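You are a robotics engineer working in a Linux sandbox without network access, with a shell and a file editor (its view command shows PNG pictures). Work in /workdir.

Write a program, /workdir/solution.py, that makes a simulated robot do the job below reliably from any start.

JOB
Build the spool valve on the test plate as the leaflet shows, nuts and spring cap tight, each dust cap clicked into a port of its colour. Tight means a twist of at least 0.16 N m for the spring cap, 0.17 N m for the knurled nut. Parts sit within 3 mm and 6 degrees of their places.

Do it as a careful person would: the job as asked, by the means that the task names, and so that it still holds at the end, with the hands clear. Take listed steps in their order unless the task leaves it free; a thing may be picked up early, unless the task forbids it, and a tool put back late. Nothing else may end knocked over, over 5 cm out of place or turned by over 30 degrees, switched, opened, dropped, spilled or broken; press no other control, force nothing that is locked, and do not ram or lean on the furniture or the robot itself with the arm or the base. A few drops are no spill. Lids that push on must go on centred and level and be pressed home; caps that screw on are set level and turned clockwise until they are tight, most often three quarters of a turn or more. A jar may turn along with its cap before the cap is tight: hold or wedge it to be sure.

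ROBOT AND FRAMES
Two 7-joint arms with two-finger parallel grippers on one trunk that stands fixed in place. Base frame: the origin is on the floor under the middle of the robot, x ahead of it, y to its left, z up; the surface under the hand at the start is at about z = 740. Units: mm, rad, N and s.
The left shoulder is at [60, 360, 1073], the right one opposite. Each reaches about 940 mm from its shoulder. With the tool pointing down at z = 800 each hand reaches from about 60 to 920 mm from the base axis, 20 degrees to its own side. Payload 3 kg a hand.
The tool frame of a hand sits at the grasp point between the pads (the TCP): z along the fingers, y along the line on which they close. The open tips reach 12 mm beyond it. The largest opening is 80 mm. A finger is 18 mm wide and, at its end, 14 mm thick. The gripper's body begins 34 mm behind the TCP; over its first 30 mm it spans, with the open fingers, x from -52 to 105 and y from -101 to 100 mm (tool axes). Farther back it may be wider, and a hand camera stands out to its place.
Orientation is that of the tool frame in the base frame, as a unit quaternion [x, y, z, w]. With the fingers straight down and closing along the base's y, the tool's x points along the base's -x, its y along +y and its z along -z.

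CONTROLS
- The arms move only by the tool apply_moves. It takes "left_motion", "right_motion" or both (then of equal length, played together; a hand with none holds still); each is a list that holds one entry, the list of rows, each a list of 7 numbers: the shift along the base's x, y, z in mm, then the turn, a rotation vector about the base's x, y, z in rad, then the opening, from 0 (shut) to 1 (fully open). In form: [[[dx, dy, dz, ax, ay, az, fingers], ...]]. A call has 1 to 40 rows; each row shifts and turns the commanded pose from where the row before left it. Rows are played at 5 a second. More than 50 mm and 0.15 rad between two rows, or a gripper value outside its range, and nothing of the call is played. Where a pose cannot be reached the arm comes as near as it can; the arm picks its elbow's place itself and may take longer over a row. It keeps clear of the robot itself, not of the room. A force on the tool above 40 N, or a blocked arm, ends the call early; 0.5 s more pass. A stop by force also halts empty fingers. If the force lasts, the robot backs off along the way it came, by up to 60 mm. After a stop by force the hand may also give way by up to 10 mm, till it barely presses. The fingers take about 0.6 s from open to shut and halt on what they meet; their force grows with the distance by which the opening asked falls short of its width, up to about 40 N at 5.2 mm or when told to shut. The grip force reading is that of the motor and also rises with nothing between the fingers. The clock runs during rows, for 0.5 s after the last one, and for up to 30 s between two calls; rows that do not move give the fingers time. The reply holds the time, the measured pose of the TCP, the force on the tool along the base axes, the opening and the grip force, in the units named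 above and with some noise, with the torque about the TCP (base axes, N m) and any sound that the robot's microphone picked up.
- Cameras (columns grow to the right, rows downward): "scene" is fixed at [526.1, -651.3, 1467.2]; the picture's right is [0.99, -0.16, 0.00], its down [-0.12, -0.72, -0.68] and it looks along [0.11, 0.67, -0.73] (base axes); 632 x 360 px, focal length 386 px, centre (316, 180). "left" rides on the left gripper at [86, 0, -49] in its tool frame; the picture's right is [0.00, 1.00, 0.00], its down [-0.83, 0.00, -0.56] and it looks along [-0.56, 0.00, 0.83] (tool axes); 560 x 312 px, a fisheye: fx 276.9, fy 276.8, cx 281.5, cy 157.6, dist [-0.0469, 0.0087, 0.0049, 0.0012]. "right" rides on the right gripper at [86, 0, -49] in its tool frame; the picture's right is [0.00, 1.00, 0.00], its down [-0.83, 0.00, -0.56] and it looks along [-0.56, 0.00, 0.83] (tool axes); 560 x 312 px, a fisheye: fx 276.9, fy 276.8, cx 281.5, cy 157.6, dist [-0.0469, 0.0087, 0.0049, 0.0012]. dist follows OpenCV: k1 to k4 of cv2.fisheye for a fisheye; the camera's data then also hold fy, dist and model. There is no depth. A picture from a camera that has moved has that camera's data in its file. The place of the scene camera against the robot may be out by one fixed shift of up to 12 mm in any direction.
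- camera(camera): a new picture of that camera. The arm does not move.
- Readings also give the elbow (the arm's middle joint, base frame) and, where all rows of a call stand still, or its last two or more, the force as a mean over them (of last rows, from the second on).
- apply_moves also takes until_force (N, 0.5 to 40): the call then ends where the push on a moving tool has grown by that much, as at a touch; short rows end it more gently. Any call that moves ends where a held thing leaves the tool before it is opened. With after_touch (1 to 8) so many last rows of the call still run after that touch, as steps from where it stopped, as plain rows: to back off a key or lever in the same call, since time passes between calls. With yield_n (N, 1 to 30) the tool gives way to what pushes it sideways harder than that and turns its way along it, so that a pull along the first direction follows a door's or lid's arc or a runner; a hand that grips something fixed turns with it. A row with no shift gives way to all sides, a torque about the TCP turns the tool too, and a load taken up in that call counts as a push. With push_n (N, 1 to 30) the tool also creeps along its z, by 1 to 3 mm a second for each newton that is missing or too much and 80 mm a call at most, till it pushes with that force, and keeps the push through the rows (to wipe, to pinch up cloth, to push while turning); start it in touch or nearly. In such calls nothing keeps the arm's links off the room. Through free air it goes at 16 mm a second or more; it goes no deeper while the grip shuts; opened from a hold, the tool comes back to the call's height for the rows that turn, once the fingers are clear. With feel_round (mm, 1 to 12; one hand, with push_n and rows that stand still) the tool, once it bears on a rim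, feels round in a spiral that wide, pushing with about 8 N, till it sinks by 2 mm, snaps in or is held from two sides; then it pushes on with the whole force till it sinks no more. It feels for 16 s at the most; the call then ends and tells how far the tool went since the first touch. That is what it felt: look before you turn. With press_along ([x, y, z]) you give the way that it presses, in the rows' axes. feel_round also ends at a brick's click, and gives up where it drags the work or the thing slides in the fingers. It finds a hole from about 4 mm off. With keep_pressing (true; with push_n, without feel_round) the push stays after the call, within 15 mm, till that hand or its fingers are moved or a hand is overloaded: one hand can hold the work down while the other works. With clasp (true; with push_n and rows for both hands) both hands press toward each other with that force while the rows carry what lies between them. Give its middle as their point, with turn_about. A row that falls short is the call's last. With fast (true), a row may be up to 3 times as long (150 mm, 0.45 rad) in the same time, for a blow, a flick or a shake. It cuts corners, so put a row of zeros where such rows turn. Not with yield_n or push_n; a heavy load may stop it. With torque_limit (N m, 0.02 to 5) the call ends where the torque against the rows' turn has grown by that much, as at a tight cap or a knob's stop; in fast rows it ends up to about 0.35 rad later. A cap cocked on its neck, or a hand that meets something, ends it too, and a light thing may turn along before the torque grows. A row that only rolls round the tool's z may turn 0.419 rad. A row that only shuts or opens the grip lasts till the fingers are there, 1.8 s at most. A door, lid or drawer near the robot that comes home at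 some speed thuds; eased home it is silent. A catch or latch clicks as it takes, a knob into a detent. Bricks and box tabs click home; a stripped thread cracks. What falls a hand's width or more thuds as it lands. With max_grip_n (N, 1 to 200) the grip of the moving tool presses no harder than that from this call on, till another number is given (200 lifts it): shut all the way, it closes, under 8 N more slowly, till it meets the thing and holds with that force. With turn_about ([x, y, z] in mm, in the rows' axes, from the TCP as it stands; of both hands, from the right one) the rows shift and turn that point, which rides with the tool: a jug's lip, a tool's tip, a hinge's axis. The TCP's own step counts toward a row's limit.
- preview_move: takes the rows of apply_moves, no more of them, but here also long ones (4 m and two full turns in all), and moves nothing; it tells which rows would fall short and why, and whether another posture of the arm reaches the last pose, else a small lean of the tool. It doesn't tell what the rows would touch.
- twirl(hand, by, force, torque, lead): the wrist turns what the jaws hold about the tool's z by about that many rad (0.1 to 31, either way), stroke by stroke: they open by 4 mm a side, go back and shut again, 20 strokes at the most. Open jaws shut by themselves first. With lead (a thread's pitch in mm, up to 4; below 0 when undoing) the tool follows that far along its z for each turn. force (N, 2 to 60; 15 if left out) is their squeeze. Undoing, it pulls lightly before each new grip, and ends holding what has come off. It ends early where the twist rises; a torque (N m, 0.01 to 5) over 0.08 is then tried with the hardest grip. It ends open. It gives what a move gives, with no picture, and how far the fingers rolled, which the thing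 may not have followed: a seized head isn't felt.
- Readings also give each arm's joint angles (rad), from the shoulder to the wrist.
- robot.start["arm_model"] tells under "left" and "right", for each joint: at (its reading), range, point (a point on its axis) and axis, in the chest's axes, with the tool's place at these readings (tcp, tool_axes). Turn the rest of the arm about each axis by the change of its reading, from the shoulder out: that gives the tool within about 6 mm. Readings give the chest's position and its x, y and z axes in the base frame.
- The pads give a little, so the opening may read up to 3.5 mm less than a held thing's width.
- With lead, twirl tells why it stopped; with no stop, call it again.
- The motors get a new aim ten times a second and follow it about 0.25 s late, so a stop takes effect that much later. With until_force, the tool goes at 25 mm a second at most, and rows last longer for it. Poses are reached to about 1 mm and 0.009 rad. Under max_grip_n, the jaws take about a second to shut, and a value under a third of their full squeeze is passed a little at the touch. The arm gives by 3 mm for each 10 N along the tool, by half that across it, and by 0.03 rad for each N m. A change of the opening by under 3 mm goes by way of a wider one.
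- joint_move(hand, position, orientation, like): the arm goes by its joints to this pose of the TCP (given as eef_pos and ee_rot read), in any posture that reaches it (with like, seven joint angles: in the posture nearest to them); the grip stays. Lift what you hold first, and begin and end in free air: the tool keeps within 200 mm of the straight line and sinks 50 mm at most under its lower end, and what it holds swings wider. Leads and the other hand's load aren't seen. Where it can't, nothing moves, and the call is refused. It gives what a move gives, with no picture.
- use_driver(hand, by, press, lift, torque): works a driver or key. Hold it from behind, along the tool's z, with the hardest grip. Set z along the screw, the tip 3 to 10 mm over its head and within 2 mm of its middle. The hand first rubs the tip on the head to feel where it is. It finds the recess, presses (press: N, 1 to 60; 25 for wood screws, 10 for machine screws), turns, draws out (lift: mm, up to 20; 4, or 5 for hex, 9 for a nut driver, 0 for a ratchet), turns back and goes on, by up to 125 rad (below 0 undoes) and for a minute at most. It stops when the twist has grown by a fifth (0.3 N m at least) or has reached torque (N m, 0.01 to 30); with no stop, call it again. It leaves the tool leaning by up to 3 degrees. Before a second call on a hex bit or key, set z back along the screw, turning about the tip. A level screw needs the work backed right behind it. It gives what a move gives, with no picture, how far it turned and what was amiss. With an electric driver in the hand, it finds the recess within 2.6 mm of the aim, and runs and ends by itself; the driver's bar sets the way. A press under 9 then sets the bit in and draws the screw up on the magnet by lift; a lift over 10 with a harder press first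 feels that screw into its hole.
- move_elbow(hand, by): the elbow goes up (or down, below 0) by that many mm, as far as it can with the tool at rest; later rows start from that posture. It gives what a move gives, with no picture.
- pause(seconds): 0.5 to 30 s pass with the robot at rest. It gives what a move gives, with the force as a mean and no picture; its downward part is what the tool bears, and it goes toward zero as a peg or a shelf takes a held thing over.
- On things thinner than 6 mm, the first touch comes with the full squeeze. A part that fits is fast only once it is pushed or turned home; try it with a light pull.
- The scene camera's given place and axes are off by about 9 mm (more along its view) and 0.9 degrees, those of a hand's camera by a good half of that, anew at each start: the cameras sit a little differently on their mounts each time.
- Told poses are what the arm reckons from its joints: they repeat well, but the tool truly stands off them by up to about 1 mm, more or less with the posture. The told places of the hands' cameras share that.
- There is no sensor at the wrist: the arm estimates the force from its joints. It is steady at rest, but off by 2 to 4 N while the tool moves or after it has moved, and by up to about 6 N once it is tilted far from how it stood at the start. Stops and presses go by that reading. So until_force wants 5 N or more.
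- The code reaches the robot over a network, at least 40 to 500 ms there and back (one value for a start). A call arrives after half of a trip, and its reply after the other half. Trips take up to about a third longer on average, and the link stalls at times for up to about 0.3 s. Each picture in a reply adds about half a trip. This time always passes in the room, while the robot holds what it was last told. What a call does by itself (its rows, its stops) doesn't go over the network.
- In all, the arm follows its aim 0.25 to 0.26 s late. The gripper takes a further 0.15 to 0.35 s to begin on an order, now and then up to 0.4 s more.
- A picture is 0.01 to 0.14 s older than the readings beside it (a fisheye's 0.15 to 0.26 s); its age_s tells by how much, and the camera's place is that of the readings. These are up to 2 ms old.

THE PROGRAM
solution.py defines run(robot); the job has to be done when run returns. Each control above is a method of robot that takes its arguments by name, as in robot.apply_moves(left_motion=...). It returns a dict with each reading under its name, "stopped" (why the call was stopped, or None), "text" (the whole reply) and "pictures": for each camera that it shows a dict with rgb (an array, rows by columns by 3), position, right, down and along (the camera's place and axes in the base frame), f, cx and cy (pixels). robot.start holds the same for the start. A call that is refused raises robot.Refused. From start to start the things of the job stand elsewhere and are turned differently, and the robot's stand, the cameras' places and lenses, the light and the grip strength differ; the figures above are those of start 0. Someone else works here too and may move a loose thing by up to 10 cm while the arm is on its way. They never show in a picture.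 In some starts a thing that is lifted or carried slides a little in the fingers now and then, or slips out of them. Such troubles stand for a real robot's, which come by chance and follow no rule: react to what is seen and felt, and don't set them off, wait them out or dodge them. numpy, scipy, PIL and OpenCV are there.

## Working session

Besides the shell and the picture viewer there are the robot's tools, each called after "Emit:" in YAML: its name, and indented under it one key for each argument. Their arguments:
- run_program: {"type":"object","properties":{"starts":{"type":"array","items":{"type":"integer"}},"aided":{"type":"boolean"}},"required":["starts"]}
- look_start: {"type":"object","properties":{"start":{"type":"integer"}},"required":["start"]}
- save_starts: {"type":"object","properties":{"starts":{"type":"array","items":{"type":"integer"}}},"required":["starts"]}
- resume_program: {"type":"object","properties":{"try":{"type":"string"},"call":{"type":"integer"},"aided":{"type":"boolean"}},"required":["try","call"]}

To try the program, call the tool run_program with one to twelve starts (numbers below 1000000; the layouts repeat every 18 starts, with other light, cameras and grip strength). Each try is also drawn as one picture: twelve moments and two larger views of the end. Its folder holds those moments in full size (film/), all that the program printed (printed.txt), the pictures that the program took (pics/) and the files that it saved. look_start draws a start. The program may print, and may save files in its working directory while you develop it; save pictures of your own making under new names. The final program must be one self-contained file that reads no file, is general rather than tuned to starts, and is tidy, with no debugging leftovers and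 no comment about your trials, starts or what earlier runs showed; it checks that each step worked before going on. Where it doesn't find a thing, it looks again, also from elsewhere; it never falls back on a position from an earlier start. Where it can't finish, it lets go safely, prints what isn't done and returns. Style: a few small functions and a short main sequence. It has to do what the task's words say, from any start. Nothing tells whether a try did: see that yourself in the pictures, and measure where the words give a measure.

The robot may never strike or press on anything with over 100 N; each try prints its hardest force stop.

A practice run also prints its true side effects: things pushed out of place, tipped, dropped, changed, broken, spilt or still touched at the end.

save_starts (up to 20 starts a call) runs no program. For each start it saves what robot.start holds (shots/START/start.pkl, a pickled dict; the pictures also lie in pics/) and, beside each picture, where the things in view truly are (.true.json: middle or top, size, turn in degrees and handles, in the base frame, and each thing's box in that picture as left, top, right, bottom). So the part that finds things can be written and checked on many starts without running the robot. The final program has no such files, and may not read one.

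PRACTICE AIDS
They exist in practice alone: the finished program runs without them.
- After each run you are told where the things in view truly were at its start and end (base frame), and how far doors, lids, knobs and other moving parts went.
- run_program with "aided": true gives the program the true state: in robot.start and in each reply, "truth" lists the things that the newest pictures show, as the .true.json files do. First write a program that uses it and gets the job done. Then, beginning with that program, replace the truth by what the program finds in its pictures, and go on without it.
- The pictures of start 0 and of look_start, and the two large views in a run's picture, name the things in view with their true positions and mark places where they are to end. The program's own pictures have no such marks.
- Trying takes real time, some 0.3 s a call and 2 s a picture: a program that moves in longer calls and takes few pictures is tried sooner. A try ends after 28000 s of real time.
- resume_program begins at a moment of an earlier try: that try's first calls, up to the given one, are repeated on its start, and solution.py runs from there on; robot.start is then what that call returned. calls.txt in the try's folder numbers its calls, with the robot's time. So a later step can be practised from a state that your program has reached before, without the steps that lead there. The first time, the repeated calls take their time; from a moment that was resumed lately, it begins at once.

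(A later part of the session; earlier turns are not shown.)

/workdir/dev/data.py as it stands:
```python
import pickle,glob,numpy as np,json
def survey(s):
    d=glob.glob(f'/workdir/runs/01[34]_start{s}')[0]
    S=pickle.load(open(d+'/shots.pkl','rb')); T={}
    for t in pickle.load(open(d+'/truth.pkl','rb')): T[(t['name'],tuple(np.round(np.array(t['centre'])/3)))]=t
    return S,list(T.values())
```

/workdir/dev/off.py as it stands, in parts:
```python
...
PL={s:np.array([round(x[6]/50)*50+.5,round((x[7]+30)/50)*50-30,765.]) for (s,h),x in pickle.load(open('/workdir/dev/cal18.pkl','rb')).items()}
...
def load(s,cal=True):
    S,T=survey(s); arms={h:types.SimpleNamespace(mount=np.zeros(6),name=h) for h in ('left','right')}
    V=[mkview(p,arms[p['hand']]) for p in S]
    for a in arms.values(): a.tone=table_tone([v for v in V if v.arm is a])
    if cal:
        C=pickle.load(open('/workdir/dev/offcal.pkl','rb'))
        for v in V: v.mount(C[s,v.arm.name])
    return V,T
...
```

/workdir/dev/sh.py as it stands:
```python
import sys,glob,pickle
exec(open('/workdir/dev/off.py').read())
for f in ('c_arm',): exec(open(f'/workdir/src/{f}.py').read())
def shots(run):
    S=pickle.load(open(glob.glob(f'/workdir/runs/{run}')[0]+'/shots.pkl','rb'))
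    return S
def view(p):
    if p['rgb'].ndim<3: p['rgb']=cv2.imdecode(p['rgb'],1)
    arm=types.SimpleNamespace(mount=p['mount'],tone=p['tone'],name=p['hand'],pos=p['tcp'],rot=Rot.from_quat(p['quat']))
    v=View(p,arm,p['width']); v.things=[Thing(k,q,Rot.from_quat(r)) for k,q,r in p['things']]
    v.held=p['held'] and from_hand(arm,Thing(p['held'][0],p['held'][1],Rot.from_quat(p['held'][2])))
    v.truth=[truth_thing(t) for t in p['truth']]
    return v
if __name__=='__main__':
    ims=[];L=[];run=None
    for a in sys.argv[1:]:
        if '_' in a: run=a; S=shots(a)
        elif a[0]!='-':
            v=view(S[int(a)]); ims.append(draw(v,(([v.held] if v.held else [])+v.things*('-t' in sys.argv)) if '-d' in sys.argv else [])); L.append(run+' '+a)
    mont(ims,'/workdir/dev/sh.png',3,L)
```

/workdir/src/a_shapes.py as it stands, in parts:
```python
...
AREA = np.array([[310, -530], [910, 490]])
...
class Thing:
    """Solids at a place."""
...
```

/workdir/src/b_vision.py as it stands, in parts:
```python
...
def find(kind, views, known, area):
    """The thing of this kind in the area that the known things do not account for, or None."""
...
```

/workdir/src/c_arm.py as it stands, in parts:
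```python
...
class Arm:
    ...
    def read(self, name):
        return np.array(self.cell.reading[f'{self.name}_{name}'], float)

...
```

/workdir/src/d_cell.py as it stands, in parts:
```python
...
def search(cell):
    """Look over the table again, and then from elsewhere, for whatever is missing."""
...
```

```bash
cd /workdir; ls runs | grep 017; free -m; nproc; for s in 1 3 4 5 7 11; do echo == $s; ls runs/017_start$s 2>/dev/null | tr '\n' ' '; tail -2 runs/017_start$s/log.txt 2>/dev/null | cut -c1-200; done; for s in 2 6 10 12 14 15; do echo == $s; grep -h "TROUBLE\|ASIDE\|end$\|Trace" runs/017_start$s/log.txt | cut -c1-200; done
```

```text
017_start1
017_start10
017_start11
017_start12
017_start14
017_start15
017_start2
017_start3
017_start4
017_start5
017_start6
017_start7
               total        used        free      shared  buff/cache   available
Mem:            3984         280        3796          13          62        3704
Swap:              0           0           0
2
== 1
log.txt pics printed.txt solution.py 79s/844/77 #59 [19] found seat [773.24 137.82 740.  ] yaw 60.8 tilt 0.0 err [ 0.24  0.82 -0.75] tilt 0 yaw -170.0
79s/889/82 #59 [19] found spring [557.08 360.19 740.  ] yaw -89.4 tilt 0.0 err [ 0.08  1.19 -0.15] tilt 0 yaw -40.0
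== 3
log.txt pics printed.txt solution.py 85s/886/72 #59 [19] found spool [484.52 226.96 740.  ] yaw -32.7 tilt 0.0 err [ 0.52 -1.04 -0.5 ] tilt 0 yaw -60.0
85s/893/73 #59 [19] found nut [ 427.98 -175.07  740.  ] yaw -133.4 tilt 0.0 err [-0.02 -0.07  0.  ] tilt 0 yaw -82.0
== 4
log.txt pics printed.txt solution.py 76s/130/4 #59 [19] found leaflet [885.58  35.48 741.  ] yaw 3.2 tilt 36.0 
76s/137/6 #59 [19] found holder [ 611.28 -305.14  740.  ] yaw -179.9 tilt 0.0 err [ 0.28 -0.14  0.  ] tilt 0 yaw -90.0
== 5
log.txt pics printed.txt solution.py 74s/128/4 #59 [19] found leaflet [912.91 -39.48 741.  ] yaw -0.2 tilt 36.0 
74s/133/6 #59 [19] found holder [ 612.15 -304.95  740.  ] yaw 0.0 tilt 0.0 err [1.15 0.05 0.  ] tilt 0 yaw -90.0
== 7
log.txt pics printed.txt solution.py 55s/88/2 #43 calibrated left 33 [  1.48  -2.15  10.87  -0.23  -0.05  -0.2  701.86 -79.85 764.78   0.03] 0.13
55s/89/2 #43 calibrated left 35 [  1.47  -2.14  10.82  -0.23  -0.04  -0.2  701.87 -79.85 764.84   0.03] 0.12
== 11
log.txt pics printed.txt solution.py 80s/827/65 #59 [19] found seat [735.24 -68.12 740.  ] yaw -41.9 tilt 0.0 err [ 1.24 -0.12 -0.75] tilt 0 yaw -66.0
80s/835/67 #59 [19] found spring [616.94 296.79 740.  ] yaw -155.1 tilt 0.0 err [ 0.94 -1.21 -0.15] tilt 0 yaw 157.0
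== 2
284s/1142/83 #162 TROUBLE the nut does not go in
289s/1153/83 #167 TROUBLE the right arm did not get to [399.   0. 828.]: stopped in row 2 (right hand): the force on the tool passed its limit at 40 N (the readings are from after the stop); the comma
972s/2246/104 #535 end
== 6
87s/907/74 #59 ASIDE nut [ 837.54 -207.22  740.  ] up True right y-8 p15 > y75 p15 at [ 430. -120.  740.] cost 3.4
896s/2205/95 #489 end
== 10
208s/1086/85 #149 TROUBLE the right arm did not get to [ 424. -193.  787.]: stopped in row 1 (right hand): the held thing left the tool; the commanded pose is now the measured one
490s/1558/93 #321 TROUBLE the seat does not go in
972s/2359/112 #581 end
== 12
82s/894/71 #59 ASIDE nut [799.8  -45.15 740.  ] up True right y45 p15 > y75 p15 at [460. -60. 740.] cost 3.8
876s/2176/94 #505 end
== 14
171s/1026/85 #117 TROUBLE the right arm did not get to [ 650. -138.  875.]: stopped in row 1 (right hand): the held thing left the tool; the commanded pose is now the measured one
852s/2183/105 #523 end
== 15
105s/891/75 #59 ASIDE cap [ 854.37 -278.27  740.  ] up True right y22 p15 > y75 p15 at [520. -90. 740.] cost 2.7
1037s/2303/96 #498 end
```

```bash
cd /workdir && for s in 2 6 10 12 14 15; do echo == $s; grep -h " hold " runs/017_start$s/log.txt | sed -E 's/^[^ ]+ #[0-9]+ //; s/hold ([a-z]+) \[[^]]*\] yaw [-0-9.]+/\1/; s/ yaw [-0-9.]+//; s/ +/ /g' | cut -c1-150; done
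```

```text
== 2
[24] body tilt 0.6 err [-0.75 0.35 -0.39] tilt 0 held [-0.61 -0.08 59.94] edges 0.46 colour 0.84 44.0 41.2
[30] nut tilt 0.4 err [-0.33 0.45 0.67] tilt 0 held [ 0.6 -0.69 17.63] edges 0.68 colour 0.46 23.7 40.5
[36] nut tilt 0.5 err [ 1.39 -0.76 2.49] tilt 1 held [ 0.34 -0.74 17.91] edges 0.23 colour 0.68 23.5 40.8
[41] nut tilt 0.2 err [-0.31 -0.92 6.68] tilt 5 held [ 0.34 -0.56 17.91] edges 0.17 colour 0.93 23.2 41.0
[46] nut tilt 0.1 err [-0.23 -1.26 -0.39] tilt 0 held [-0.47 0.51 17.29] edges 0.64 colour 0.52 23.7 41.7
[52] sleeve tilt 0.6 err [-1.17 0.93 -0.21] tilt 1 held [-0.26 -0.14 88.66] edges 0.60 colour 0.99 27.4 40.7
[58] spool tilt 0.9 err [-0.37 0.06 -0.8 ] tilt 1 held [ 0.55 0.71 101.7 ] edges 0.48 colour 0.52 21.6 41.0
[64] seat tilt 0.3 err [-0.18 -1.01 -0.63] tilt 0 held [ 0.6 0.12 14.28] edges 0.51 colour 0.45 27.9 40.6
[70] spring tilt 0.2 err [-0.68 0.09 -0.46] tilt 0 held [-0.23 -0.34 21.51] edges 0.45 colour 0.68 19.2 41.3
[76] cap tilt 0.4 err [-0.98 -1.51 0.2 ] tilt 0 held [ 0.46 0.14 62.7 ] edges 0.45 colour 0.62 43.5 41.1
[82] red tilt 0.4 err [-0.48 -0.48 0.18] tilt 0 held [-0.71 0.22 25.03] edges 0.58 colour 0.59 18.8 41.2
[88] yellow tilt 0.4 err [ 0.18 -1.1 -0.53] tilt 0 held [-7.01 0.61 26. ] edges 0.60 colour 0.73 18.5 40.9
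[94] yellow tilt 0.5 err [ 0.3 -0.18 0.05] tilt 0 held [-3.27 -0.16 25.46] edges 0.61 colour 0.68 18.3 41.0
[100] green tilt 0.4 err [ 0.2 -0.35 0.35] tilt 0 held [ 0.98 0.22 24.85] edges 0.57 colour 0.46 18.3 41.2
== 6
[24] nut tilt 0.5 err [0.28 1.09 0.34] tilt 0 held [ 4.95 -0.2 19.44] edges 0.45 colour 0.42 24.0 22.2
[29] body tilt 0.2 err [-0.1 -0.25 0.12] tilt 0 held [ 0.07 -0.3 60.34] edges 0.55 colour 0.91 44.0 21.8
[35] nut tilt 0.2 err [-0.23 -0.11 0.45] tilt 0 held [-0.25 -0.45 17.25] edges 0.68 colour 0.44 24.5 21.8
[41] nut tilt 0.5 err [ 0.47 -0.2 0.33] tilt 1 held [ 0.06 -0.06 17.07] edges 0.60 colour 0.54 24.3 22.2
[47] sleeve tilt 0.3 err [ 0.13 0.63 -0.71] tilt 0 held [ 0.38 -0.59 87.86] edges 0.58 colour 0.98 27.7 22.0
[53] spool tilt 0.2 err [0.23 0.78 0.29] tilt 0 held [ -0.1 -0.08 101.41] edges 0.49 colour 0.61 21.8 21.8
[59] seat tilt 0.3 err [ 0.07 -0.31 0.08] tilt 0 held [ 0.83 -0.76 14.37] edges 0.54 colour 0.66 28.1 22.7
[65] spring tilt 0.4 err [-0.19 -1.82 0.81] tilt 0 held [-0.43 -0.31 22.34] edges 0.45 colour 0.69 19.7 22.2
[71] cap tilt 0.4 err [ 0.84 -1.1 0.46] tilt 0 held [ 0.27 -0. 62.24] edges 0.44 colour 0.54 43.4 21.7
[77] red tilt 0.2 err [ 1.67 -0.45 0.51] tilt 1 held [11.78 -0.76 25.17] edges 0.65 colour 0.62 18.9 22.2
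[83] yellow tilt 0.8 err [-0.06 0.2 1.54] tilt 1 held [-7.4 0.03 26.04] edges 0.33 colour 0.76 18.9 22.0
[89] yellow tilt 0.1 err [-0.21 0.15 0.1 ] tilt 0 held [-10.35 -0.12 25.86] edges 0.54 colour 0.72 18.5 22.1
[95] green tilt 0.8 err [ 0.74 -0.85 0.78] tilt 1 held [-2.74 -0.74 24.9 ] edges 0.55 colour 0.53 18.9 22.4
== 10
[24] body tilt 0.5 err [-0.71 0.77 0.25] tilt 0 held [ 0.04 -0.58 60. ] edges 0.33 colour 0.88 43.9 30.6
[30] nut tilt 0.2 err [-1.1 -1.58 0.47] tilt 0 held [-0.19 -1.1 18.12] edges 0.62 colour 0.55 23.9 30.1
[51] nut tilt 0.2 err [ 0.11 -1.42 -0.35] tilt 0 held [ 0.13 0.07 17.65] edges 0.61 colour 0.78 23.7 30.4
[57] sleeve tilt 0.6 err [-0.96 -0.81 -0.3 ] tilt 1 held [-1.51 -1.54 88.06] edges 0.58 colour 0.97 27.8 30.2
[63] spool tilt 0.4 err [-0.73 0.07 0.17] tilt 1 held [ -0.06 -0.61 100.33] edges 0.43 colour 0.52 21.6 30.0
[69] seat tilt 0.4 err [-1.09 -0.2 2.78] tilt 0 held [ 0.19 -1.15 14.47] edges 0.35 colour 0.55 27.8 30.0
[72] seat tilt 0.3 err [-0.84 -0.57 2.59] tilt 1 held [ 0.19 -1.06 14.47] edges 0.41 colour 0.46 27.8 30.1
[77] seat tilt 0.3 err [ 0.37 -1.25 -0.54] tilt 0 held [ 0.14 -0.41 14.09] edges 0.62 colour 0.57 28.1 30.2
[83] spring tilt 0.2 err [-1.2 -0.96 0.13] tilt 0 held [ 0.14 -1.18 21.92] edges 0.50 colour 0.73 19.5 29.8
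[89] cap tilt 0.8 err [-1.11 -0.53 0.38] tilt 1 held [ 0.01 -0.55 62.01] edges 0.43 colour 0.75 43.9 29.8
[95] red tilt 0.6 err [ 0.18 -1.56 -0.62] tilt 1 held [-0.07 0.14 24.92] edges 0.59 colour 0.61 18.7 29.8
[101] yellow tilt 0.4 err [-0.18 -1.11 -0.01] tilt 0 held [-6.96 0.25 26.3 ] edges 0.57 colour 0.70 18.7 29.7
[107] yellow tilt 0.5 err [-0.46 -1.23 -0.73] tilt 0 held [ 6.89 -0.8 26.44] edges 0.61 colour 0.86 18.7 30.2
[113] green tilt 0.4 err [-0.19 -0.93 -0.74] tilt 0 held [-0.72 -0.36 25.14] edges 0.58 colour 0.58 18.7 30.3
== 12
[24] nut tilt 0.6 err [ 0.08 -0.05 -0.31] tilt 1 held [ 4.84 -0.23 18.7 ] edges 0.57 colour 0.39 23.5 39.8
[29] body tilt 0.8 err [ 0.13 -0.94 0.31] tilt 1 held [-0.12 0.12 60.44] edges 0.48 colour 0.84 44.0 39.3
[35] nut tilt 0.3 err [0.03 0.63 0.3 ] tilt 0 held [-0.59 0.36 17.5 ] edges 0.49 colour 0.69 23.8 39.9
[41] nut tilt 0.3 err [ 0.58 0.68 -0.57] tilt 0 held [-0.29 -0.53 17.76] edges 0.55 colour 0.61 23.8 39.9
[47] sleeve tilt 0.5 err [ 0.25 0.33 -0.34] tilt 1 held [23.46 -0.16 87.09] edges 0.59 colour 0.99 27.4 40.7
[53] spool tilt 0.4 err [-0.08 -0.82 -0.85] tilt 0 held [ 0.28 -0.44 101.35] edges 0.49 colour 0.65 21.6 40.1
[59] seat tilt 0.4 err [ 0.42 -0.3 -0.71] tilt 1 held [ 0.25 -0.61 14.36] edges 0.51 colour 0.61 28.0 40.1
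[65] spring tilt 0.5 err [-0.07 -1.04 -0.24] tilt 0 held [ 0.04 -0.56 21.99] edges 0.53 colour 0.47 19.3 40.6
[71] cap tilt 0.2 err [ 0.1 0.6 -0.19] tilt 0 held [-0.32 -0.56 62.38] edges 0.34 colour 0.65 42.6 37.3
[77] red tilt 0.4 err [0.65 1.13 0.1 ] tilt 0 held [-0.2 -0.62 24.71] edges 0.51 colour 0.85 18.8 39.7
[83] yellow tilt 0.2 err [-0.73 0.06 0.96] tilt 0 held [-6.72 0.23 26.09] edges 0.34 colour 0.68 18.8 39.8
[89] yellow tilt 0.3 err [ 0.27 0.15 -0.41] tilt 1 held [ 8.92 -0.88 26.51] edges 0.58 colour 0.79 18.2 40.4
[95] green tilt 0.5 err [ 0.88 0.85 -0.35] tilt 0 held [ 6.97 -0.53 26.14] edges 0.59 colour 0.74 18.8 40.2
== 14
[24] body tilt 0.4 err [-1.11 0.82 -1.13] tilt 0 held [-0.41 0.98 60.18] edges 0.49 colour 0.84 43.9 40.7
[46] nut tilt 0.5 err [-0.82 0.54 0.32] tilt 0 held [ 0.26 -0.74 16.78] edges 0.58 colour 0.75 23.5 40.5
[52] nut tilt 0.3 err [-0.87 -0.87 0.37] tilt 0 held [-0.12 0.96 17.43] edges 0.64 colour 0.56 24.0 41.1
[58] sleeve tilt 0.1 err [-0.77 0.61 -0.49] tilt 0 held [-0.54 0.12 88.04] edges 0.59 colour 0.99 27.6 40.8
[64] spool tilt 0.3 err [-0.85 0.99 -0.54] tilt 1 held [ 0.74 -0.18 101.04] edges 0.45 colour 0.48 21.6 41.6
[70] seat tilt 0.2 err [-0.58 1.36 -0.24] tilt 0 held [ 0.41 -0.19 14.49] edges 0.56 colour 0.68 27.8 41.0
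[76] spring tilt 0.4 err [-0.65 -0.63 -0.54] tilt 0 held [-0.08 0.91 22.29] edges 0.49 colour 0.56 19.2 40.8
[82] cap tilt 0.4 err [-1.58 -1.34 -0.3 ] tilt 0 held [ 0.31 1.19 61.8 ] edges 0.44 colour 0.77 43.7 41.2
[88] red tilt 0.5 err [-1.29 -0.86 0.23] tilt 1 held [ 0.24 0.98 25.76] edges 0.52 colour 0.64 18.7 41.1
[94] yellow tilt 0.2 err [-0.37 0.56 0.65] tilt 0 held [11.58 0.1 25.77] edges 0.62 colour 0.91 18.7 41.3
[100] yellow tilt 0.4 err [ 1.62 -0.41 0.52] tilt 0 held [-15.25 -0.61 23.13] edges 0.41 colour 0.89 18.5 41.2
[106] green tilt 0.3 err [-0.66 -0.43 -0.47] tilt 0 held [ 9.64 1.16 25.03] edges 0.60 colour 0.89 18.7 40.8
== 15
[24] cap tilt 0.7 err [-1.09 -0.48 4.87] tilt 1 held [16.94 0.79 61.75] edges 0.34 colour 0.77 42.4 41.6
[29] body tilt 0.7 err [ 0.66 0.53 -0.02] tilt 1 held [34.5 0.78 52.91] edges 0.55 colour 0.90 43.8 41.9
[35] nut tilt 0.1 err [ 0.4 -0.77 -0.24] tilt 0 held [-0.07 -0.06 17.14] edges 0.62 colour 0.58 23.6 42.0
[41] nut tilt 0.0 err [-0.49 -0.68 0.38] tilt 1 held [ 0.35 0.28 16.72] edges 0.61 colour 0.45 23.6 42.0
[47] sleeve tilt 0.3 err [-0.37 0.74 -0.02] tilt 0 held [-0.32 0.87 87.78] edges 0.57 colour 0.97 27.2 42.1
[53] spool tilt 0.2 err [ 0.34 0.94 -0.46] tilt 1 held [44.23 0.29 94.63] edges 0.47 colour 0.41 21.6 42.0
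[59] seat tilt 0.2 err [1.09 0.32 0.3 ] tilt 0 held [ 7.31 0.99 15.4 ] edges 0.65 colour 0.68 27.8 41.7
[65] spring tilt 0.4 err [-0.25 0.76 -0.14] tilt 0 held [-0.25 0.64 22.59] edges 0.51 colour 0.32 19.2 41.8
[71] cap tilt 0.4 err [ 0.02 0.25 -1.01] tilt 0 held [-0.13 0.97 62.3 ] edges 0.46 colour 0.39 42.6 42.1
[77] red tilt 0.3 err [-0.93 -0.12 0.12] tilt 0 held [-0.04 0.7 25.18] edges 0.60 colour 0.57 18.4 42.2
[83] yellow tilt 0.2 err [-0.89 0.1 0.72] tilt 0 held [-7.17 0.52 26.01] edges 0.60 colour 0.78 18.6 41.7
[89] yellow tilt 0.4 err [-0.71 0.78 -0.03] tilt 0 held [15.38 0.76 23.43] edges 0.65 colour 0.87 18.6 42.4
[95] green tilt 0.4 err [-0.6 -0.75 0.59] tilt 0 held [-3.1 0.79 26.03] edges 0.51 colour 0.57 18.6 41.8
```

```bash
cd /workdir && cat > dev/tmp.py <<'E'
exec(open('/workdir/dev/off.py').read())
import resource
V,T=load(6); V=V+load(6)[0][:20-len(V)]; print(len(V), 'base MB', resource.getrusage(0).ru_maxrss/1e3)
known=[Thing('plate',PL[6])]
for k in ['leaflet','holder','body','sleeve','red','green','yellow','yellow','cap','spool','nut','nut','seat','spring']:
    known.append(find(k,V,known,AREA if k!='leaflet' else AREA+[[350,0],[150,0]]))
print('peak MB', resource.getrusage(0).ru_maxrss/1e3, time.process_time())
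E
python3 dev/tmp.py; sed -n '/STEP nut/,$p' runs/017_start2/log.txt | sed -n '12,48p' | cut -c1-260; echo; grep -B8 -A8 "TROUBLE the right" runs/017_start10/log.txt | cut -c1-230; echo;  grep -B6 -A6 "TROUBLE the right" runs/017_start14/log.txt | cut -c1-230
```

```text
20 base MB 175.976
peak MB 582.8 27.334351273
225s/1052/82 #128 STEP nut [ 413.59 -300.15  740.  ] up True right y52 p0 > y110 p0 at [650.38  27.65 775.16] cost 1.7
236s/1065/83 #133 [32] above nut [ 413.57 -300.27  740.13] yaw 15.2 tilt 0.0 err [-0.43 -0.27  0.13] tilt 0 yaw 71.0 edges 0.54 colour 0.83
247s/1079/83 #141 [33] close nut [ 413.58 -300.25  740.19] yaw 15.2 tilt 0.0 err [-0.42 -0.25  0.19] tilt 0 yaw 71.0 edges 0.55 colour 0.48
255s/1090/83 #148 [34] shut nut [ 413.58 -300.25  740.19] yaw 15.2 tilt 0.0 err [-0.42 -0.25  0.19] tilt 0 yaw 70.0 held [ 0.34  0.21 17.91] 23.7 41.0
260s/1100/83 #152 [35] lifted nut [ 413.68 -300.05  769.99] yaw 15.2 tilt 0.0 err [-0.32 -0.05 -0.01] tilt 0 yaw 70.0
266s/1113/83 #155 [36] hold nut [651.46  27.24 857.49] yaw 72.5 tilt 0.5 err [ 1.39 -0.76  2.49] tilt 1 yaw 126.0 held [ 0.34 -0.74 17.91] edges 0.23 colour 0.68 23.5 40.8
266s/1113/83 #155 mark plate [ 0.15 -0.47  0.  ] -0.15 0.63
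269s/1118/83 #157 hover [-0.11  0.05 15.45] tilt [-0.13 -0.25] 2
271s/1121/83 #158   >  {'until_force': 8} r [650.9  27.6 803.6] F [2.3, 3.4, 0.5] T -0.16 w 23.50 ['stopped in row 5 (right hand): FORCE']
271s/1121/83 #158 foot 3.56
273s/1124/83 #159   >  {'until_force': 15} r [650.9  27.6 803.6] F [-1.2, -0.9, 12.6] T -0.09 w 23.50 []
273s/1124/83 #159 foot 3.56
278s/1131/83 #160   >  {'push_n': 8, 'feel_round': 3, 'press_along': [0, 0, -1]} r [651.   27.6 803.6] F [-0.7, -0.7, 2.5] T 0.10 w 23.50 ['the right tool went since the first touch: [0.0, 0.0, 0.0]', 'stopped in row 3 (right hand): it sank and bears again, or
280s/1134/83 #161   >  {'until_force': 15} r [651.   27.6 803.6] F [0.2, -0.2, 0.4] T 0.13 w 23.50 ['stopped in row 4 (right hand): FORCE']
280s/1134/83 #161 foot 3.55
284s/1142/83 #162   >  {'push_n': 8, 'feel_round': 3, 'press_along': [0, 0, -1]} r [651.   27.6 803.5] F [-0.4, 0.6, 0.1] T 0.12 w 23.50 ['the right tool went since the first touch: [0.0, -0.1, 0.0]', 'stopped in row 3 (right hand): it sank and bears again, or
284s/1142/83 #162 TROUBLE the nut does not go in
289s/1153/83 #167   >  {} r [649.8  26.6 807.5] F [-1.2, 1.3, 1.4] T 0.02 w 23.20 ['stopped in row 2 (right hand): the force on the tool passed its limit at 40 N (the readings are from after the stop)']
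289s/1153/83 #167 TROUBLE the right arm did not get to [399.   0. 828.]: stopped in row 2 (right hand): the force on the tool passed its limit at 40 N (the readings are from after the stop); the commanded pose is now the measured one
298s/1173/83 #174 [41] hold nut [399.71   0.06 808.68] yaw 52.7 tilt 0.2 err [-0.31 -0.92  6.68] tilt 5 yaw 105.0 held [ 0.34 -0.56 17.91] edges 0.17 colour 0.93 23.2 41.0
304s/1180/83 #178 hover [-0.29  0.16  8.49] tilt [-0.47 -0.17] 3
306s/1183/83 #179   >  {'until_force': 6} r [399.6   0.5 765.1] F [-1.7, 1.4, -1.0] T 0.00 w 23.20 ['stopped in row 4 (right hand): FORCE']
311s/1195/90 #183 STEP nut [400.21   0.26 740.  ] up True right y90 p0 > y110 p0 at [650.38  27.65 775.16] cost 1.7
322s/1206/90 #187 [42] above nut [399.98   0.46 740.13] yaw 0.0 tilt 0.0 err [-0.02 -0.54  0.13] tilt 0 yaw 105.0 edges 0.50 colour 0.73
332s/1217/90 #195 [43] close nut [399.94   0.45 740.11] yaw 0.0 tilt 0.0 err [-0.06 -0.55  0.11] tilt 0 yaw 105.0 edges 0.53 colour 0.38
341s/1228/90 #202 [44] shut nut [399.94   0.45 740.11] yaw 0.0 tilt 0.0 err [-0.06 -0.55  0.11] tilt 0 yaw 105.0 held [-0.47  0.09 17.29] 23.7 41.4
345s/1237/90 #206 [45] lifted nut [399.94   0.45 770.01] yaw 0.0 tilt 0.0 err [-0.06 -0.55  0.01] tilt 0 yaw 105.0
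350s/1246/90 #209 [46] hold nut [649.76  27.72 857.61] yaw 20.4 tilt 0.1 err [-0.23 -1.26 -0.39] tilt 0 yaw 125.0 held [-0.47  0.51 17.29] edges 0.64 colour 0.52 23.7 41.7
350s/1246/90 #209 mark plate [ 0.25 -0.59  0.  ] -0.15 0.63
356s/1257/90 #213 hover [ 0.06  0.17 15.79] tilt [ 0.55 -0.22] 3
359s/1260/90 #214   >  {'until_force': 8} r [651.6  26.3 799.8] F [0.1, -0.1, -0.9] T -0.02 w 23.70 ['stopped in row 7 (right hand): FORCE']
359s/1260/90 #214 foot 0.39
368s/1275/90 #221 [47] placed nut [650.75  27.14 782.18] yaw -0.0 tilt 0.0 err [-0.25 -0.86  0.18] tilt 0 yaw 82.0 dz 7.06 edges 0.64 colour 0.67
368s/1275/90 #221 STEP sleeve [771.34  34.14 740.  ] up True left y-60 p0 > y-75 p0 at [650.39 -30.35 765.16] cost 3.6
380s/1286/90 #226 [48] above sleeve [769.46  35.08 740.2 ] yaw -75.3 tilt 0.0 err [-0.54  0.08 -0.05] tilt 0 yaw 6.0 edges 0.55 colour 0.74
391s/1298/90 #234 [49] close sleeve [769.63  35.03 739.94] yaw -75.3 tilt 0.0 err [-0.37  0.03 -0.31] tilt 0 yaw 6.0 edges 0.56 colour 0.99
399s/1310/90 #241 [50] shut sleeve [769.69  34.79 739.94] yaw -75.3 tilt 0.2 err [-0.34 -0.09 -0.31] tilt 0 yaw 6.0 held [-0.26  0.22 88.66] 27.6 41.2

172s/1035/85 #124   >  {'until_force': 8} l [701.  -38.2 802. ] F [-2.0, 0.6, -0.8] T 0.23 w 23.70 ['stopped in row 6 (left hand): FORCE']
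172s/1035/85 #124 foot 1.13
181s/1049/85 #131 [31] placed nut [700.05 -38.82 783.1 ] yaw 0.1 tilt 0.0 err [-0.95 -0.82  1.1 ] tilt 0 yaw -35.0 dz 7.36 edges 0.69 colour 0.57
181s/1049/85 #131 STEP nut [ 423.46 -192.4   740.  ] up True right y68 p0 > y90 p0 at [700.38  77.17 775.22] cost 2.0
192s/1061/85 #136 [32] above nut [ 423.62 -192.34  739.7 ] yaw -72.9 tilt 0.0 err [-0.38 -1.34 -0.3 ] tilt 0 yaw -66.0 edges 0.56 colour 0.71
202s/1075/85 #144 [33] close nut [ 423.7  -192.4   739.77] yaw -72.9 tilt 0.0 err [-0.3  -1.4  -0.23] tilt 0 yaw -66.0 edges 0.59 colour 0.55
206s/1083/85 #147 [34] shut nut [ 423.7  -192.4   739.87] yaw -72.9 tilt 0.0 err [-1.3  -1.4  -0.13] tilt 0 yaw -66.0 held [-0.02  0.22 17.03] 23.7 29.4
208s/1086/85 #149   >  {} r [ 424.  -192.3  772. ] F [1.1, -0.2, 2.3] T -0.08 w 0.00 ['stopped in row 1 (right hand): the held thing left the tool']
208s/1086/85 #149 TROUBLE the right arm did not get to [ 424. -193.  787.]: stopped in row 1 (right hand): the held thing left the tool; the commanded pose is now the measured one
257s/1155/86 #184 [46] found nut [ 424.9 -192.8  740. ] yaw 121.2 tilt 0.0 err [-0.1 -1.8  0. ] tilt 0 yaw -67.0
257s/1160/91 #184 STEP nut [ 424.9 -192.8  740. ] up True right y68 p0 > y90 p0 at [700.38  77.17 775.22] cost 2.0
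269s/1171/91 #188 [47] above nut [ 425.01 -192.65  739.7 ] yaw 121.2 tilt 0.0 err [ 0.01 -1.65 -0.3 ] tilt 0 yaw -67.0 edges 0.55 colour 0.71
274s/1179/91 #192 [48] close nut [ 425.16 -192.74  739.65] yaw 121.2 tilt 0.0 err [ 0.16 -1.74 -0.35] tilt 0 yaw -67.0 edges 0.57 colour 0.42
278s/1186/91 #195 [49] shut nut [ 425.16 -192.74  739.75] yaw 121.2 tilt 0.0 err [-0.84 -0.74 -0.25] tilt 0 yaw -67.0 held [ 0.13 -0.01 17.65] 23.7 30.4
282s/1194/91 #199 [50] lifted nut [ 425.08 -192.13  769.65] yaw 121.2 tilt 0.6 err [-0.84 -1.13 -0.35] tilt 0 yaw -67.0
287s/1205/91 #202 [51] hold nut [701.08  76.57 857.65] yaw 143.9 tilt 0.2 err [ 0.11 -1.42 -0.35] tilt 0 yaw -44.0 held [ 0.13  0.07 17.65] edges 0.61 colour 0.78 23.7 30.4
287s/1205/91 #202 mark plate [-0.16 -0.28  0.  ] -0.07 0.66

139s/995/84 #93 STEP nut [ 482.51 -381.6   740.  ] up True right y45 p0 > y-70 p0 at [ 649.98 -137.83  774.91] cost 4.1
150s/1004/84 #98 [26] above nut [ 482.71 -381.91  740.1 ] yaw 107.8 tilt 0.0 err [-1.29  0.09  0.1 ] tilt 0 yaw -48.0 edges 0.55 colour 0.71
158s/1012/84 #105 [27] close nut [ 482.63 -381.84  740.12] yaw 107.8 tilt 0.0 err [-1.37  0.16  0.12] tilt 0 yaw -48.0 edges 0.55 colour 0.40
166s/1020/84 #112 [28] shut nut [ 482.73 -381.74  740.22] yaw 107.8 tilt 0.0 err [-0.27 -0.74  0.22] tilt 0 yaw -48.0 held [-0.3  -0.35 17.27] 24.0 41.0
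170s/1025/84 #116 [29] lifted nut [ 483.03 -382.24  770.62] yaw 107.8 tilt 0.0 err [ 0.03 -1.24 30.62] tilt 0 yaw -48.0
171s/1026/85 #117   >  {} r [ 482.7 -382.2  787.9] F [0.1, 0.1, -0.5] T -0.15 w 0.00 ['stopped in row 1 (right hand): the held thing left the tool']
171s/1026/85 #117 TROUBLE the right arm did not get to [ 650. -138.  875.]: stopped in row 1 (right hand): the held thing left the tool; the commanded pose is now the measured one
216s/1095/86 #152 [41] found nut [ 485.42 -381.4   740.  ] yaw 134.5 tilt 0.0 err [-1.58 -0.4   0.  ] tilt 0 yaw -60.0
216s/1100/91 #152 STEP nut [ 485.42 -381.4   740.  ] up True right y45 p0 > y-70 p0 at [ 649.98 -137.83  774.91] cost 4.1
228s/1114/91 #156 [42] above nut [ 485.56 -381.4   740.1 ] yaw 134.5 tilt 0.0 err [-1.44 -0.4   0.1 ] tilt 0 yaw -60.0 edges 0.56 colour 0.71
238s/1126/91 #164 [43] close nut [ 485.58 -381.37  740.22] yaw 134.5 tilt 0.0 err [-1.42 -0.37  0.22] tilt 0 yaw -60.0 edges 0.56 colour 0.41
246s/1138/91 #171 [44] shut nut [ 485.58 -381.37  740.22] yaw 134.5 tilt 0.0 err [-0.42 -0.37  0.22] tilt 0 yaw -60.0 held [ 0.26 -0.05 16.78] 23.5 40.8
249s/1147/91 #175 [45] lifted nut [ 485.14 -381.01  770.42] yaw 134.5 tilt 0.7 err [-0.79 -1.09  0.42] tilt 1 yaw -60.0
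```

```bash
cd /workdir && python3 dev/sh.py -d 017_start2 34 35 36 40 41 017_start10 67 69 017_start15 22 24 017_start14 30 31 017_start10 36
```

```text
(no output)
```

View /workdir/dev/sh.png

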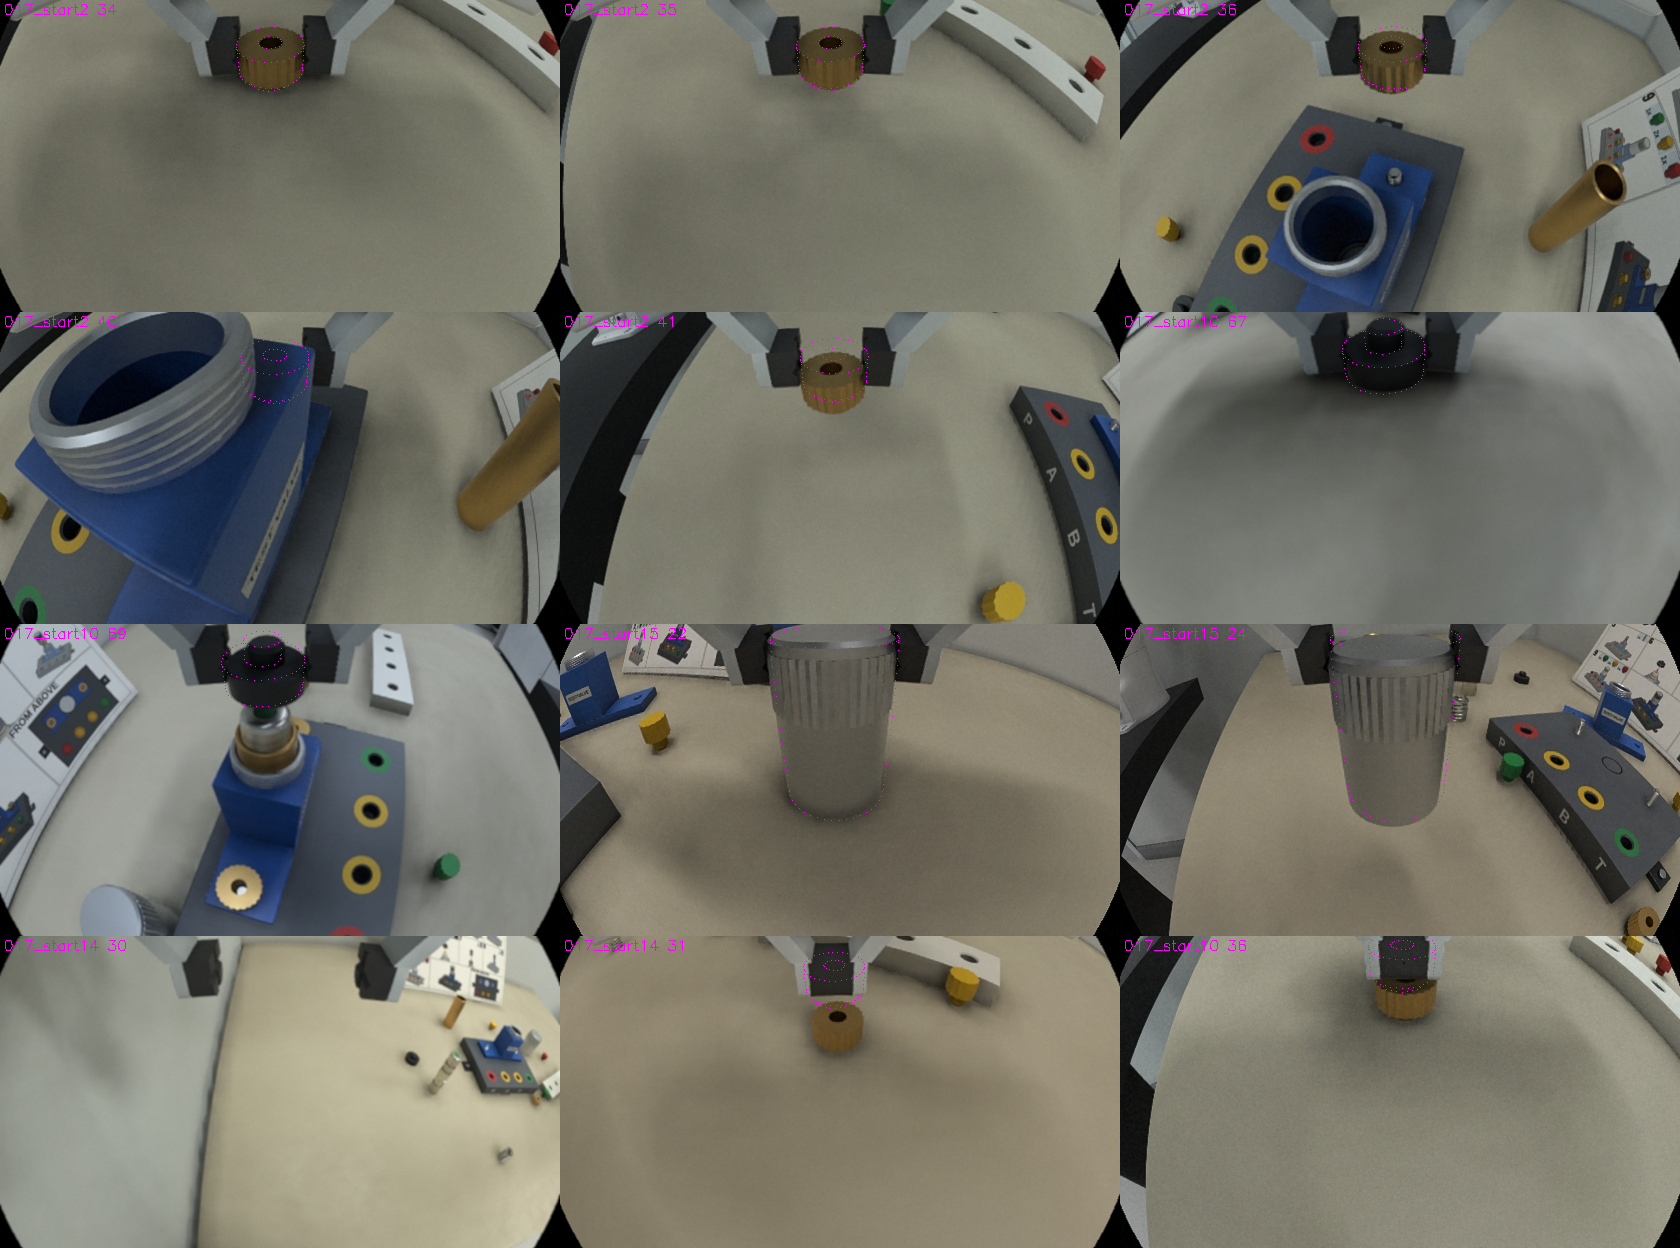

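```bash
cd /workdir && cat > dev/ins.py <<'E'
import sys,re,glob
for d in sorted(glob.glob(f'/workdir/runs/{sys.argv[1]}')):
    print('==',d[-11:]); out=''
    for l in open(d+'/log.txt'):
        l=l.split(' ',2)[2].strip() if l.count(' ')>2 else l
        if l.startswith('STEP'): w=l.split(); out+='\n'*bool(out)+w[1][:5]+' '+re.search(r'(left|right).*?p-?\d+ > y-?\d+',l).group(0).replace('left','L').replace('right','R')+':'
        elif l.startswith('mark'): out+=' m'+re.sub(r'\s+',' ',re.search(r'\[.*\]',l).group(0))[:-4]+']'
        elif l.startswith('foot'): out+=' f'+l.split()[1]
        elif 'feel_round' in l: out+=' FEEL'+('+' if 'stopped' in l else '-')
        elif 'snap' in l or 'click' in l: out+=' snap'
        elif 'twirl' in l: out+=' tw'+('!' if 'torque asked' in l else '')
        elif ' placed ' in l: out+=' | '+re.search(r'dz.*',l).group(0).replace('edges','e').replace('colour','c')
        elif 'TROUBLE' in l: out+=' TROUBLE'
    print(out)
E
python3 dev/ins.py '017_start[26]'; python3 dev/ins.py '017_start1[0245]' | grep -v "^nut\|^body"; grep -h "feel_round" runs/017_start10/log.txt | head -2 | cut -c1-520; grep -h twirl runs/017_start6/log.txt | cut -c1-500
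```

```text
== /017_start2
body L y-43 p0 > y-90: m[ 0.23 -0.1 ] f-0.34 | dz 0.26 e 0.56 c 0.55
nut L y-98 p0 > y-80: m[0.13 0.25 ] f0.77 | dz 7.32 e 0.72 c 0.56
nut R y52 p0 > y110: m[ 0.15 -0.47 ] f3.56 f3.56 FEEL+ f3.55 FEEL+ TROUBLE TROUBLE
nut R y90 p0 > y110: m[ 0.25 -0.59 ] f0.39 | dz 7.06 e 0.64 c 0.67
sleev L y-60 p0 > y-75: m[-0.25 0.04 ] f1.34 | dz -0.53 e 0.65 c 0.00
spool L y-60 p0 > y-75: m[0.15 0.42 ] f-0.20 | dz -1.42 e 0.54 c 0.98
seat R y15 p0 > y75: m[-0.44 -0.27 ] f0.40 | dz 0.57 e 0.53 c 0.91
sprin L y-52 p0 > y-75: m[-0.01 -0.01 ] f-0.50 | dz 0.83 e 0.49 c 0.83
cap R y60 p0 > y75: m[ 0.17 -0.48 ] f0.17 tw tw! | dz -0.76 e 0.49 c 0.74
red R y45 p0 > y90: m[-0.11 -0.01 ] f1.34 snap | dz 0.62 e 0.56 c 0.94
yello R y75 p-15 > y120: m[ 0.15 -0.11 ] f1.25 snap | dz 0.40 e 0.59 c 0.98
yello R y90 p0 > y60: m[ 0.14 -0.29 ] f1.49 snap | dz 0.66 e 0.53 c 0.71
green R y0 p0 > y75: m[0.01 0.05 ] f0.82 snap | dz 0.33 e 0.46 c 0.75
== /017_start6
body L y-9 p0 > y0: m[ 0.06 -0.08 ] f0.12 | dz -1.06 e 0.54 c 0.79
nut L y-98 p0 > y-80: m[0.08 0.3 ] f1.11 | dz 7.59 e 0.72 c 0.45
nut R y52 p0 > y100: m[-0.08 -0.39 ] f0.24 | dz 7.03 e 0.64 c 0.62
sleev L y-68 p0 > y-75: m[-0.03 -0.18 ] f2.40 | dz 0.03 e 0.67 c 0.00
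spool L y-45 p0 > y-75: m[0.4 0.21 ] f-0.05 | dz -0.55 e 0.55 c 0.98
seat L y-68 p0 > y-75: m[0.21 0.04 ] f0.49 | dz 0.56 e 0.53 c 0.95
sprin R y82 p0 > y75: m[-0.2 -0.61 ] f-0.22 | dz -0.34 e 0.49 c 0.94
cap R y60 p0 > y75: m[ 0.23 -0.56 ] f0.27 tw tw! | dz -1.46 e 0.48 c 0.93
red R y38 p25 > y15: m[-0.45 0.03 ] f1.63 snap | dz -0.10 e 0.60 c 0.58
yello R y52 p-15 > y120: m[ 0.2 -0.3 ] f2.15 snap f0.95 | dz 0.35 e 0.63 c 0.96
yello L y158 p-28 > y-105: m[0.01 0.48 ] f1.69 snap | dz 1.38 e 0.59 c 0.99
green R y90 p0 > y60: m[-0.32 -0.31 ] f1.61 snap | dz 0.22 e 0.48 c 0.54
== 017_start10
sleev L y-75 p0 > y-75: m[-0.54 -0.51 ] f1.50 | dz 0.02 e 0.61 c 0.00
spool L y-52 p0 > y-75: m[ 0.31 -0.57 ] f0.04 | dz 0.35 e 0.51 c 0.98
seat L y-68 p0 > y-75: m[-0.1 -0.39 ] f2.49 f2.39 FEEL- f2.18 FEEL- TROUBLE
seat R y82 p0 > y75: m[-0.73 -0.04 ] f0.61 | dz -0.95 e 0.52 c 0.55
sprin L y-45 p0 > y-75: m[-0.63 0.8 ] f-0.06 | dz -0.71 e 0.45 c 0.87
cap L y-82 p0 > y-75: m[-0.68 0.15 ] f0.05 tw tw! | dz -0.85 e 0.38 c 0.98
red R y98 p0 > y90: m[-0.35 -0.13 ] f1.08 snap | dz 0.17 e 0.58 c 0.84
yello R y45 p-15 > y120: m[-0.3 -0.14 ] f1.30 snap | dz 0.19 e 0.61 c 0.99
yello R y75 p15 > y60: m[-0.2 -0.21 ] f1.18 snap | dz -0.12 e 0.58 c 0.54
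green R y30 p0 > y75: m[-0.37 -0.23 ] f1.36 snap | dz 0.10 e 0.48 c 0.57
== 017_start12
sleev R y15 p15 > y75: m[-0.3 -0.54 ] f2.26 | dz -1.39 e 0.61 c 0.00
spool L y-52 p0 > y-75: m[-0.17 -0.22 ] f0.10 | dz 0.04 e 0.59 c 0.98
seat R y68 p0 > y75: m[-0.16 -1.1 ] f-0.01 | dz -1.42 e 0.52 c 0.98
sprin L y-68 p0 > y-75: m[-0.27 -0.47 ] f0.16 | dz -0.49 e 0.46 c 0.51
cap R y52 p0 > y75: m[-0.25 -0.16 ] f0.17 tw tw! | dz -0.77 e 0.49 c 0.79
red R y0 p0 > y90: m[-0.08 -0.32 ] f1.14 snap | dz 0.78 e 0.55 c 0.89
yello R y38 p-15 > y120: m[ 0.19 -0.42 ] f2.51 snap f1.31 | dz 0.35 e 0.60 c 0.97
yello R y90 p25 > y60: m[-0.08 0.42 ] snap f0.26 | dz 0.61 e 0.63 c 0.48
green R y15 p15 > y75: m[-0.22 0.04 ] f1.20 snap | dz 0.40 e 0.52 c 0.56
== 017_start14
sleev L y-68 p0 > y-75: m[-0.69 0.05 ] f2.44 | dz -1.97 e 0.62 c 0.00
spool L y-68 p0 > y-75: m[-0.46 0.4 ] f0.24 | dz -2.03 e 0.53 c 0.98
seat L y-60 p0 > y-75: m[-0.33 0.78 ] f0.78 | dz -1.29 e 0.46 c 0.94
sprin R y90 p0 > y75: m[-0.67 -0.23 ] f-0.29 | dz -0.81 e 0.52 c 0.89
cap R y52 p0 > y75: m[-0.62 -0.45 ] f0.81 tw tw! | dz -0.97 e 0.52 c 0.95
red R y45 p0 > y90: m[-0.14 -0.08 ] f0.84 snap | dz 0.48 e 0.57 c 0.87
yello R y105 p25 > y15: m[-0.16 0.31 ] snap f0.85 | dz 0.15 e 0.65 c 0.54
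yello R y15 p-28 > y150: m[ 0.15 -0.27 ] f1.94 snap | dz 0.96 e 0.61 c 0.99
green R y105 p15 > y90: m[ 0.12 -0.45 ] f1.23 snap | dz 0.30 e 0.53 c 0.59
== 017_start15
sleev R y90 p0 > y60: m[-0.44 -0.41 ] f2.16 | dz -2.47 e 0.64 c 0.00
spool L y-68 p25 > y-60: m[-0.4 0.15 ] f0.31 | dz -0.02 e 0.40 c 0.98
seat L y-60 p25 > y-60: m[-0.72 -0.39 ] f0.53 | dz -0.15 e 0.59 c 0.82
sprin R y82 p0 > y60: m[-0.83 -0.53 ] f-0.26 | dz -0.71 e 0.38 c 0.86
cap R y75 p0 > y60: m[-0.69 -0.6 ] f-0.16 tw tw! | dz -0.91 e 0.47 c 0.92
red R y112 p0 > y90: m[-0.22 -0.27 ] f0.86 snap | dz 0.02 e 0.60 c 0.94
yello R y52 p-15 > y120: m[-0.08 -0.26 ] f1.35 snap | dz -0.40 e 0.64 c 0.98
yello R y82 p33 > y60: m[-0.31 0.32 ] f0.91 snap | dz 0.19 e 0.61 c 0.53
green R y0 p0 > y60: m[-0.42 0. ] f1.22 snap | dz 0.15 e 0.47 c 0.57
471s/1504/93 #319   >  {'push_n': 8, 'feel_round': 3, 'press_along': [0, 0, -1]} l [699.   21.9 876.2] F [-0.3, -2.5, 6.5] T 0.09 w 27.80 ['the left tool went since the first touch: [-2.6, 3.3, -0.3]']
490s/1558/93 #321   >  {'push_n': 8, 'feel_round': 3, 'press_along': [0, 0, -1]} l [698.9  21.4 875.7] F [-1.8, -1.8, 7.3] T 0.03 w 27.80 ['the left tool went since the first touch: [-0.8, -0.1, -0.1]']
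628s/1721/86 #356   > twirl {'hand': 'right', 'by': 12, 'force': 15, 'lead': 1.5, 'torque': 0.3} r [702.3 -30.2 898. ] F [1.5, -1.1, -0.3] T 0.13 w 65.80 ['fingers rolled: 12.008', 'strokes: 6']
668s/1802/86 #357   > twirl {'hand': 'right', 'by': 12, 'force': 15, 'lead': 1.5, 'torque': 0.3} r [701.7 -30.9 895.8] F [1.3, -0.8, -2.3] T 0.02 w 64.80 ['fingers rolled: 6.789', 'strokes: 5', 'stopped: the twist at the wrist rose to the torque asked for']
```

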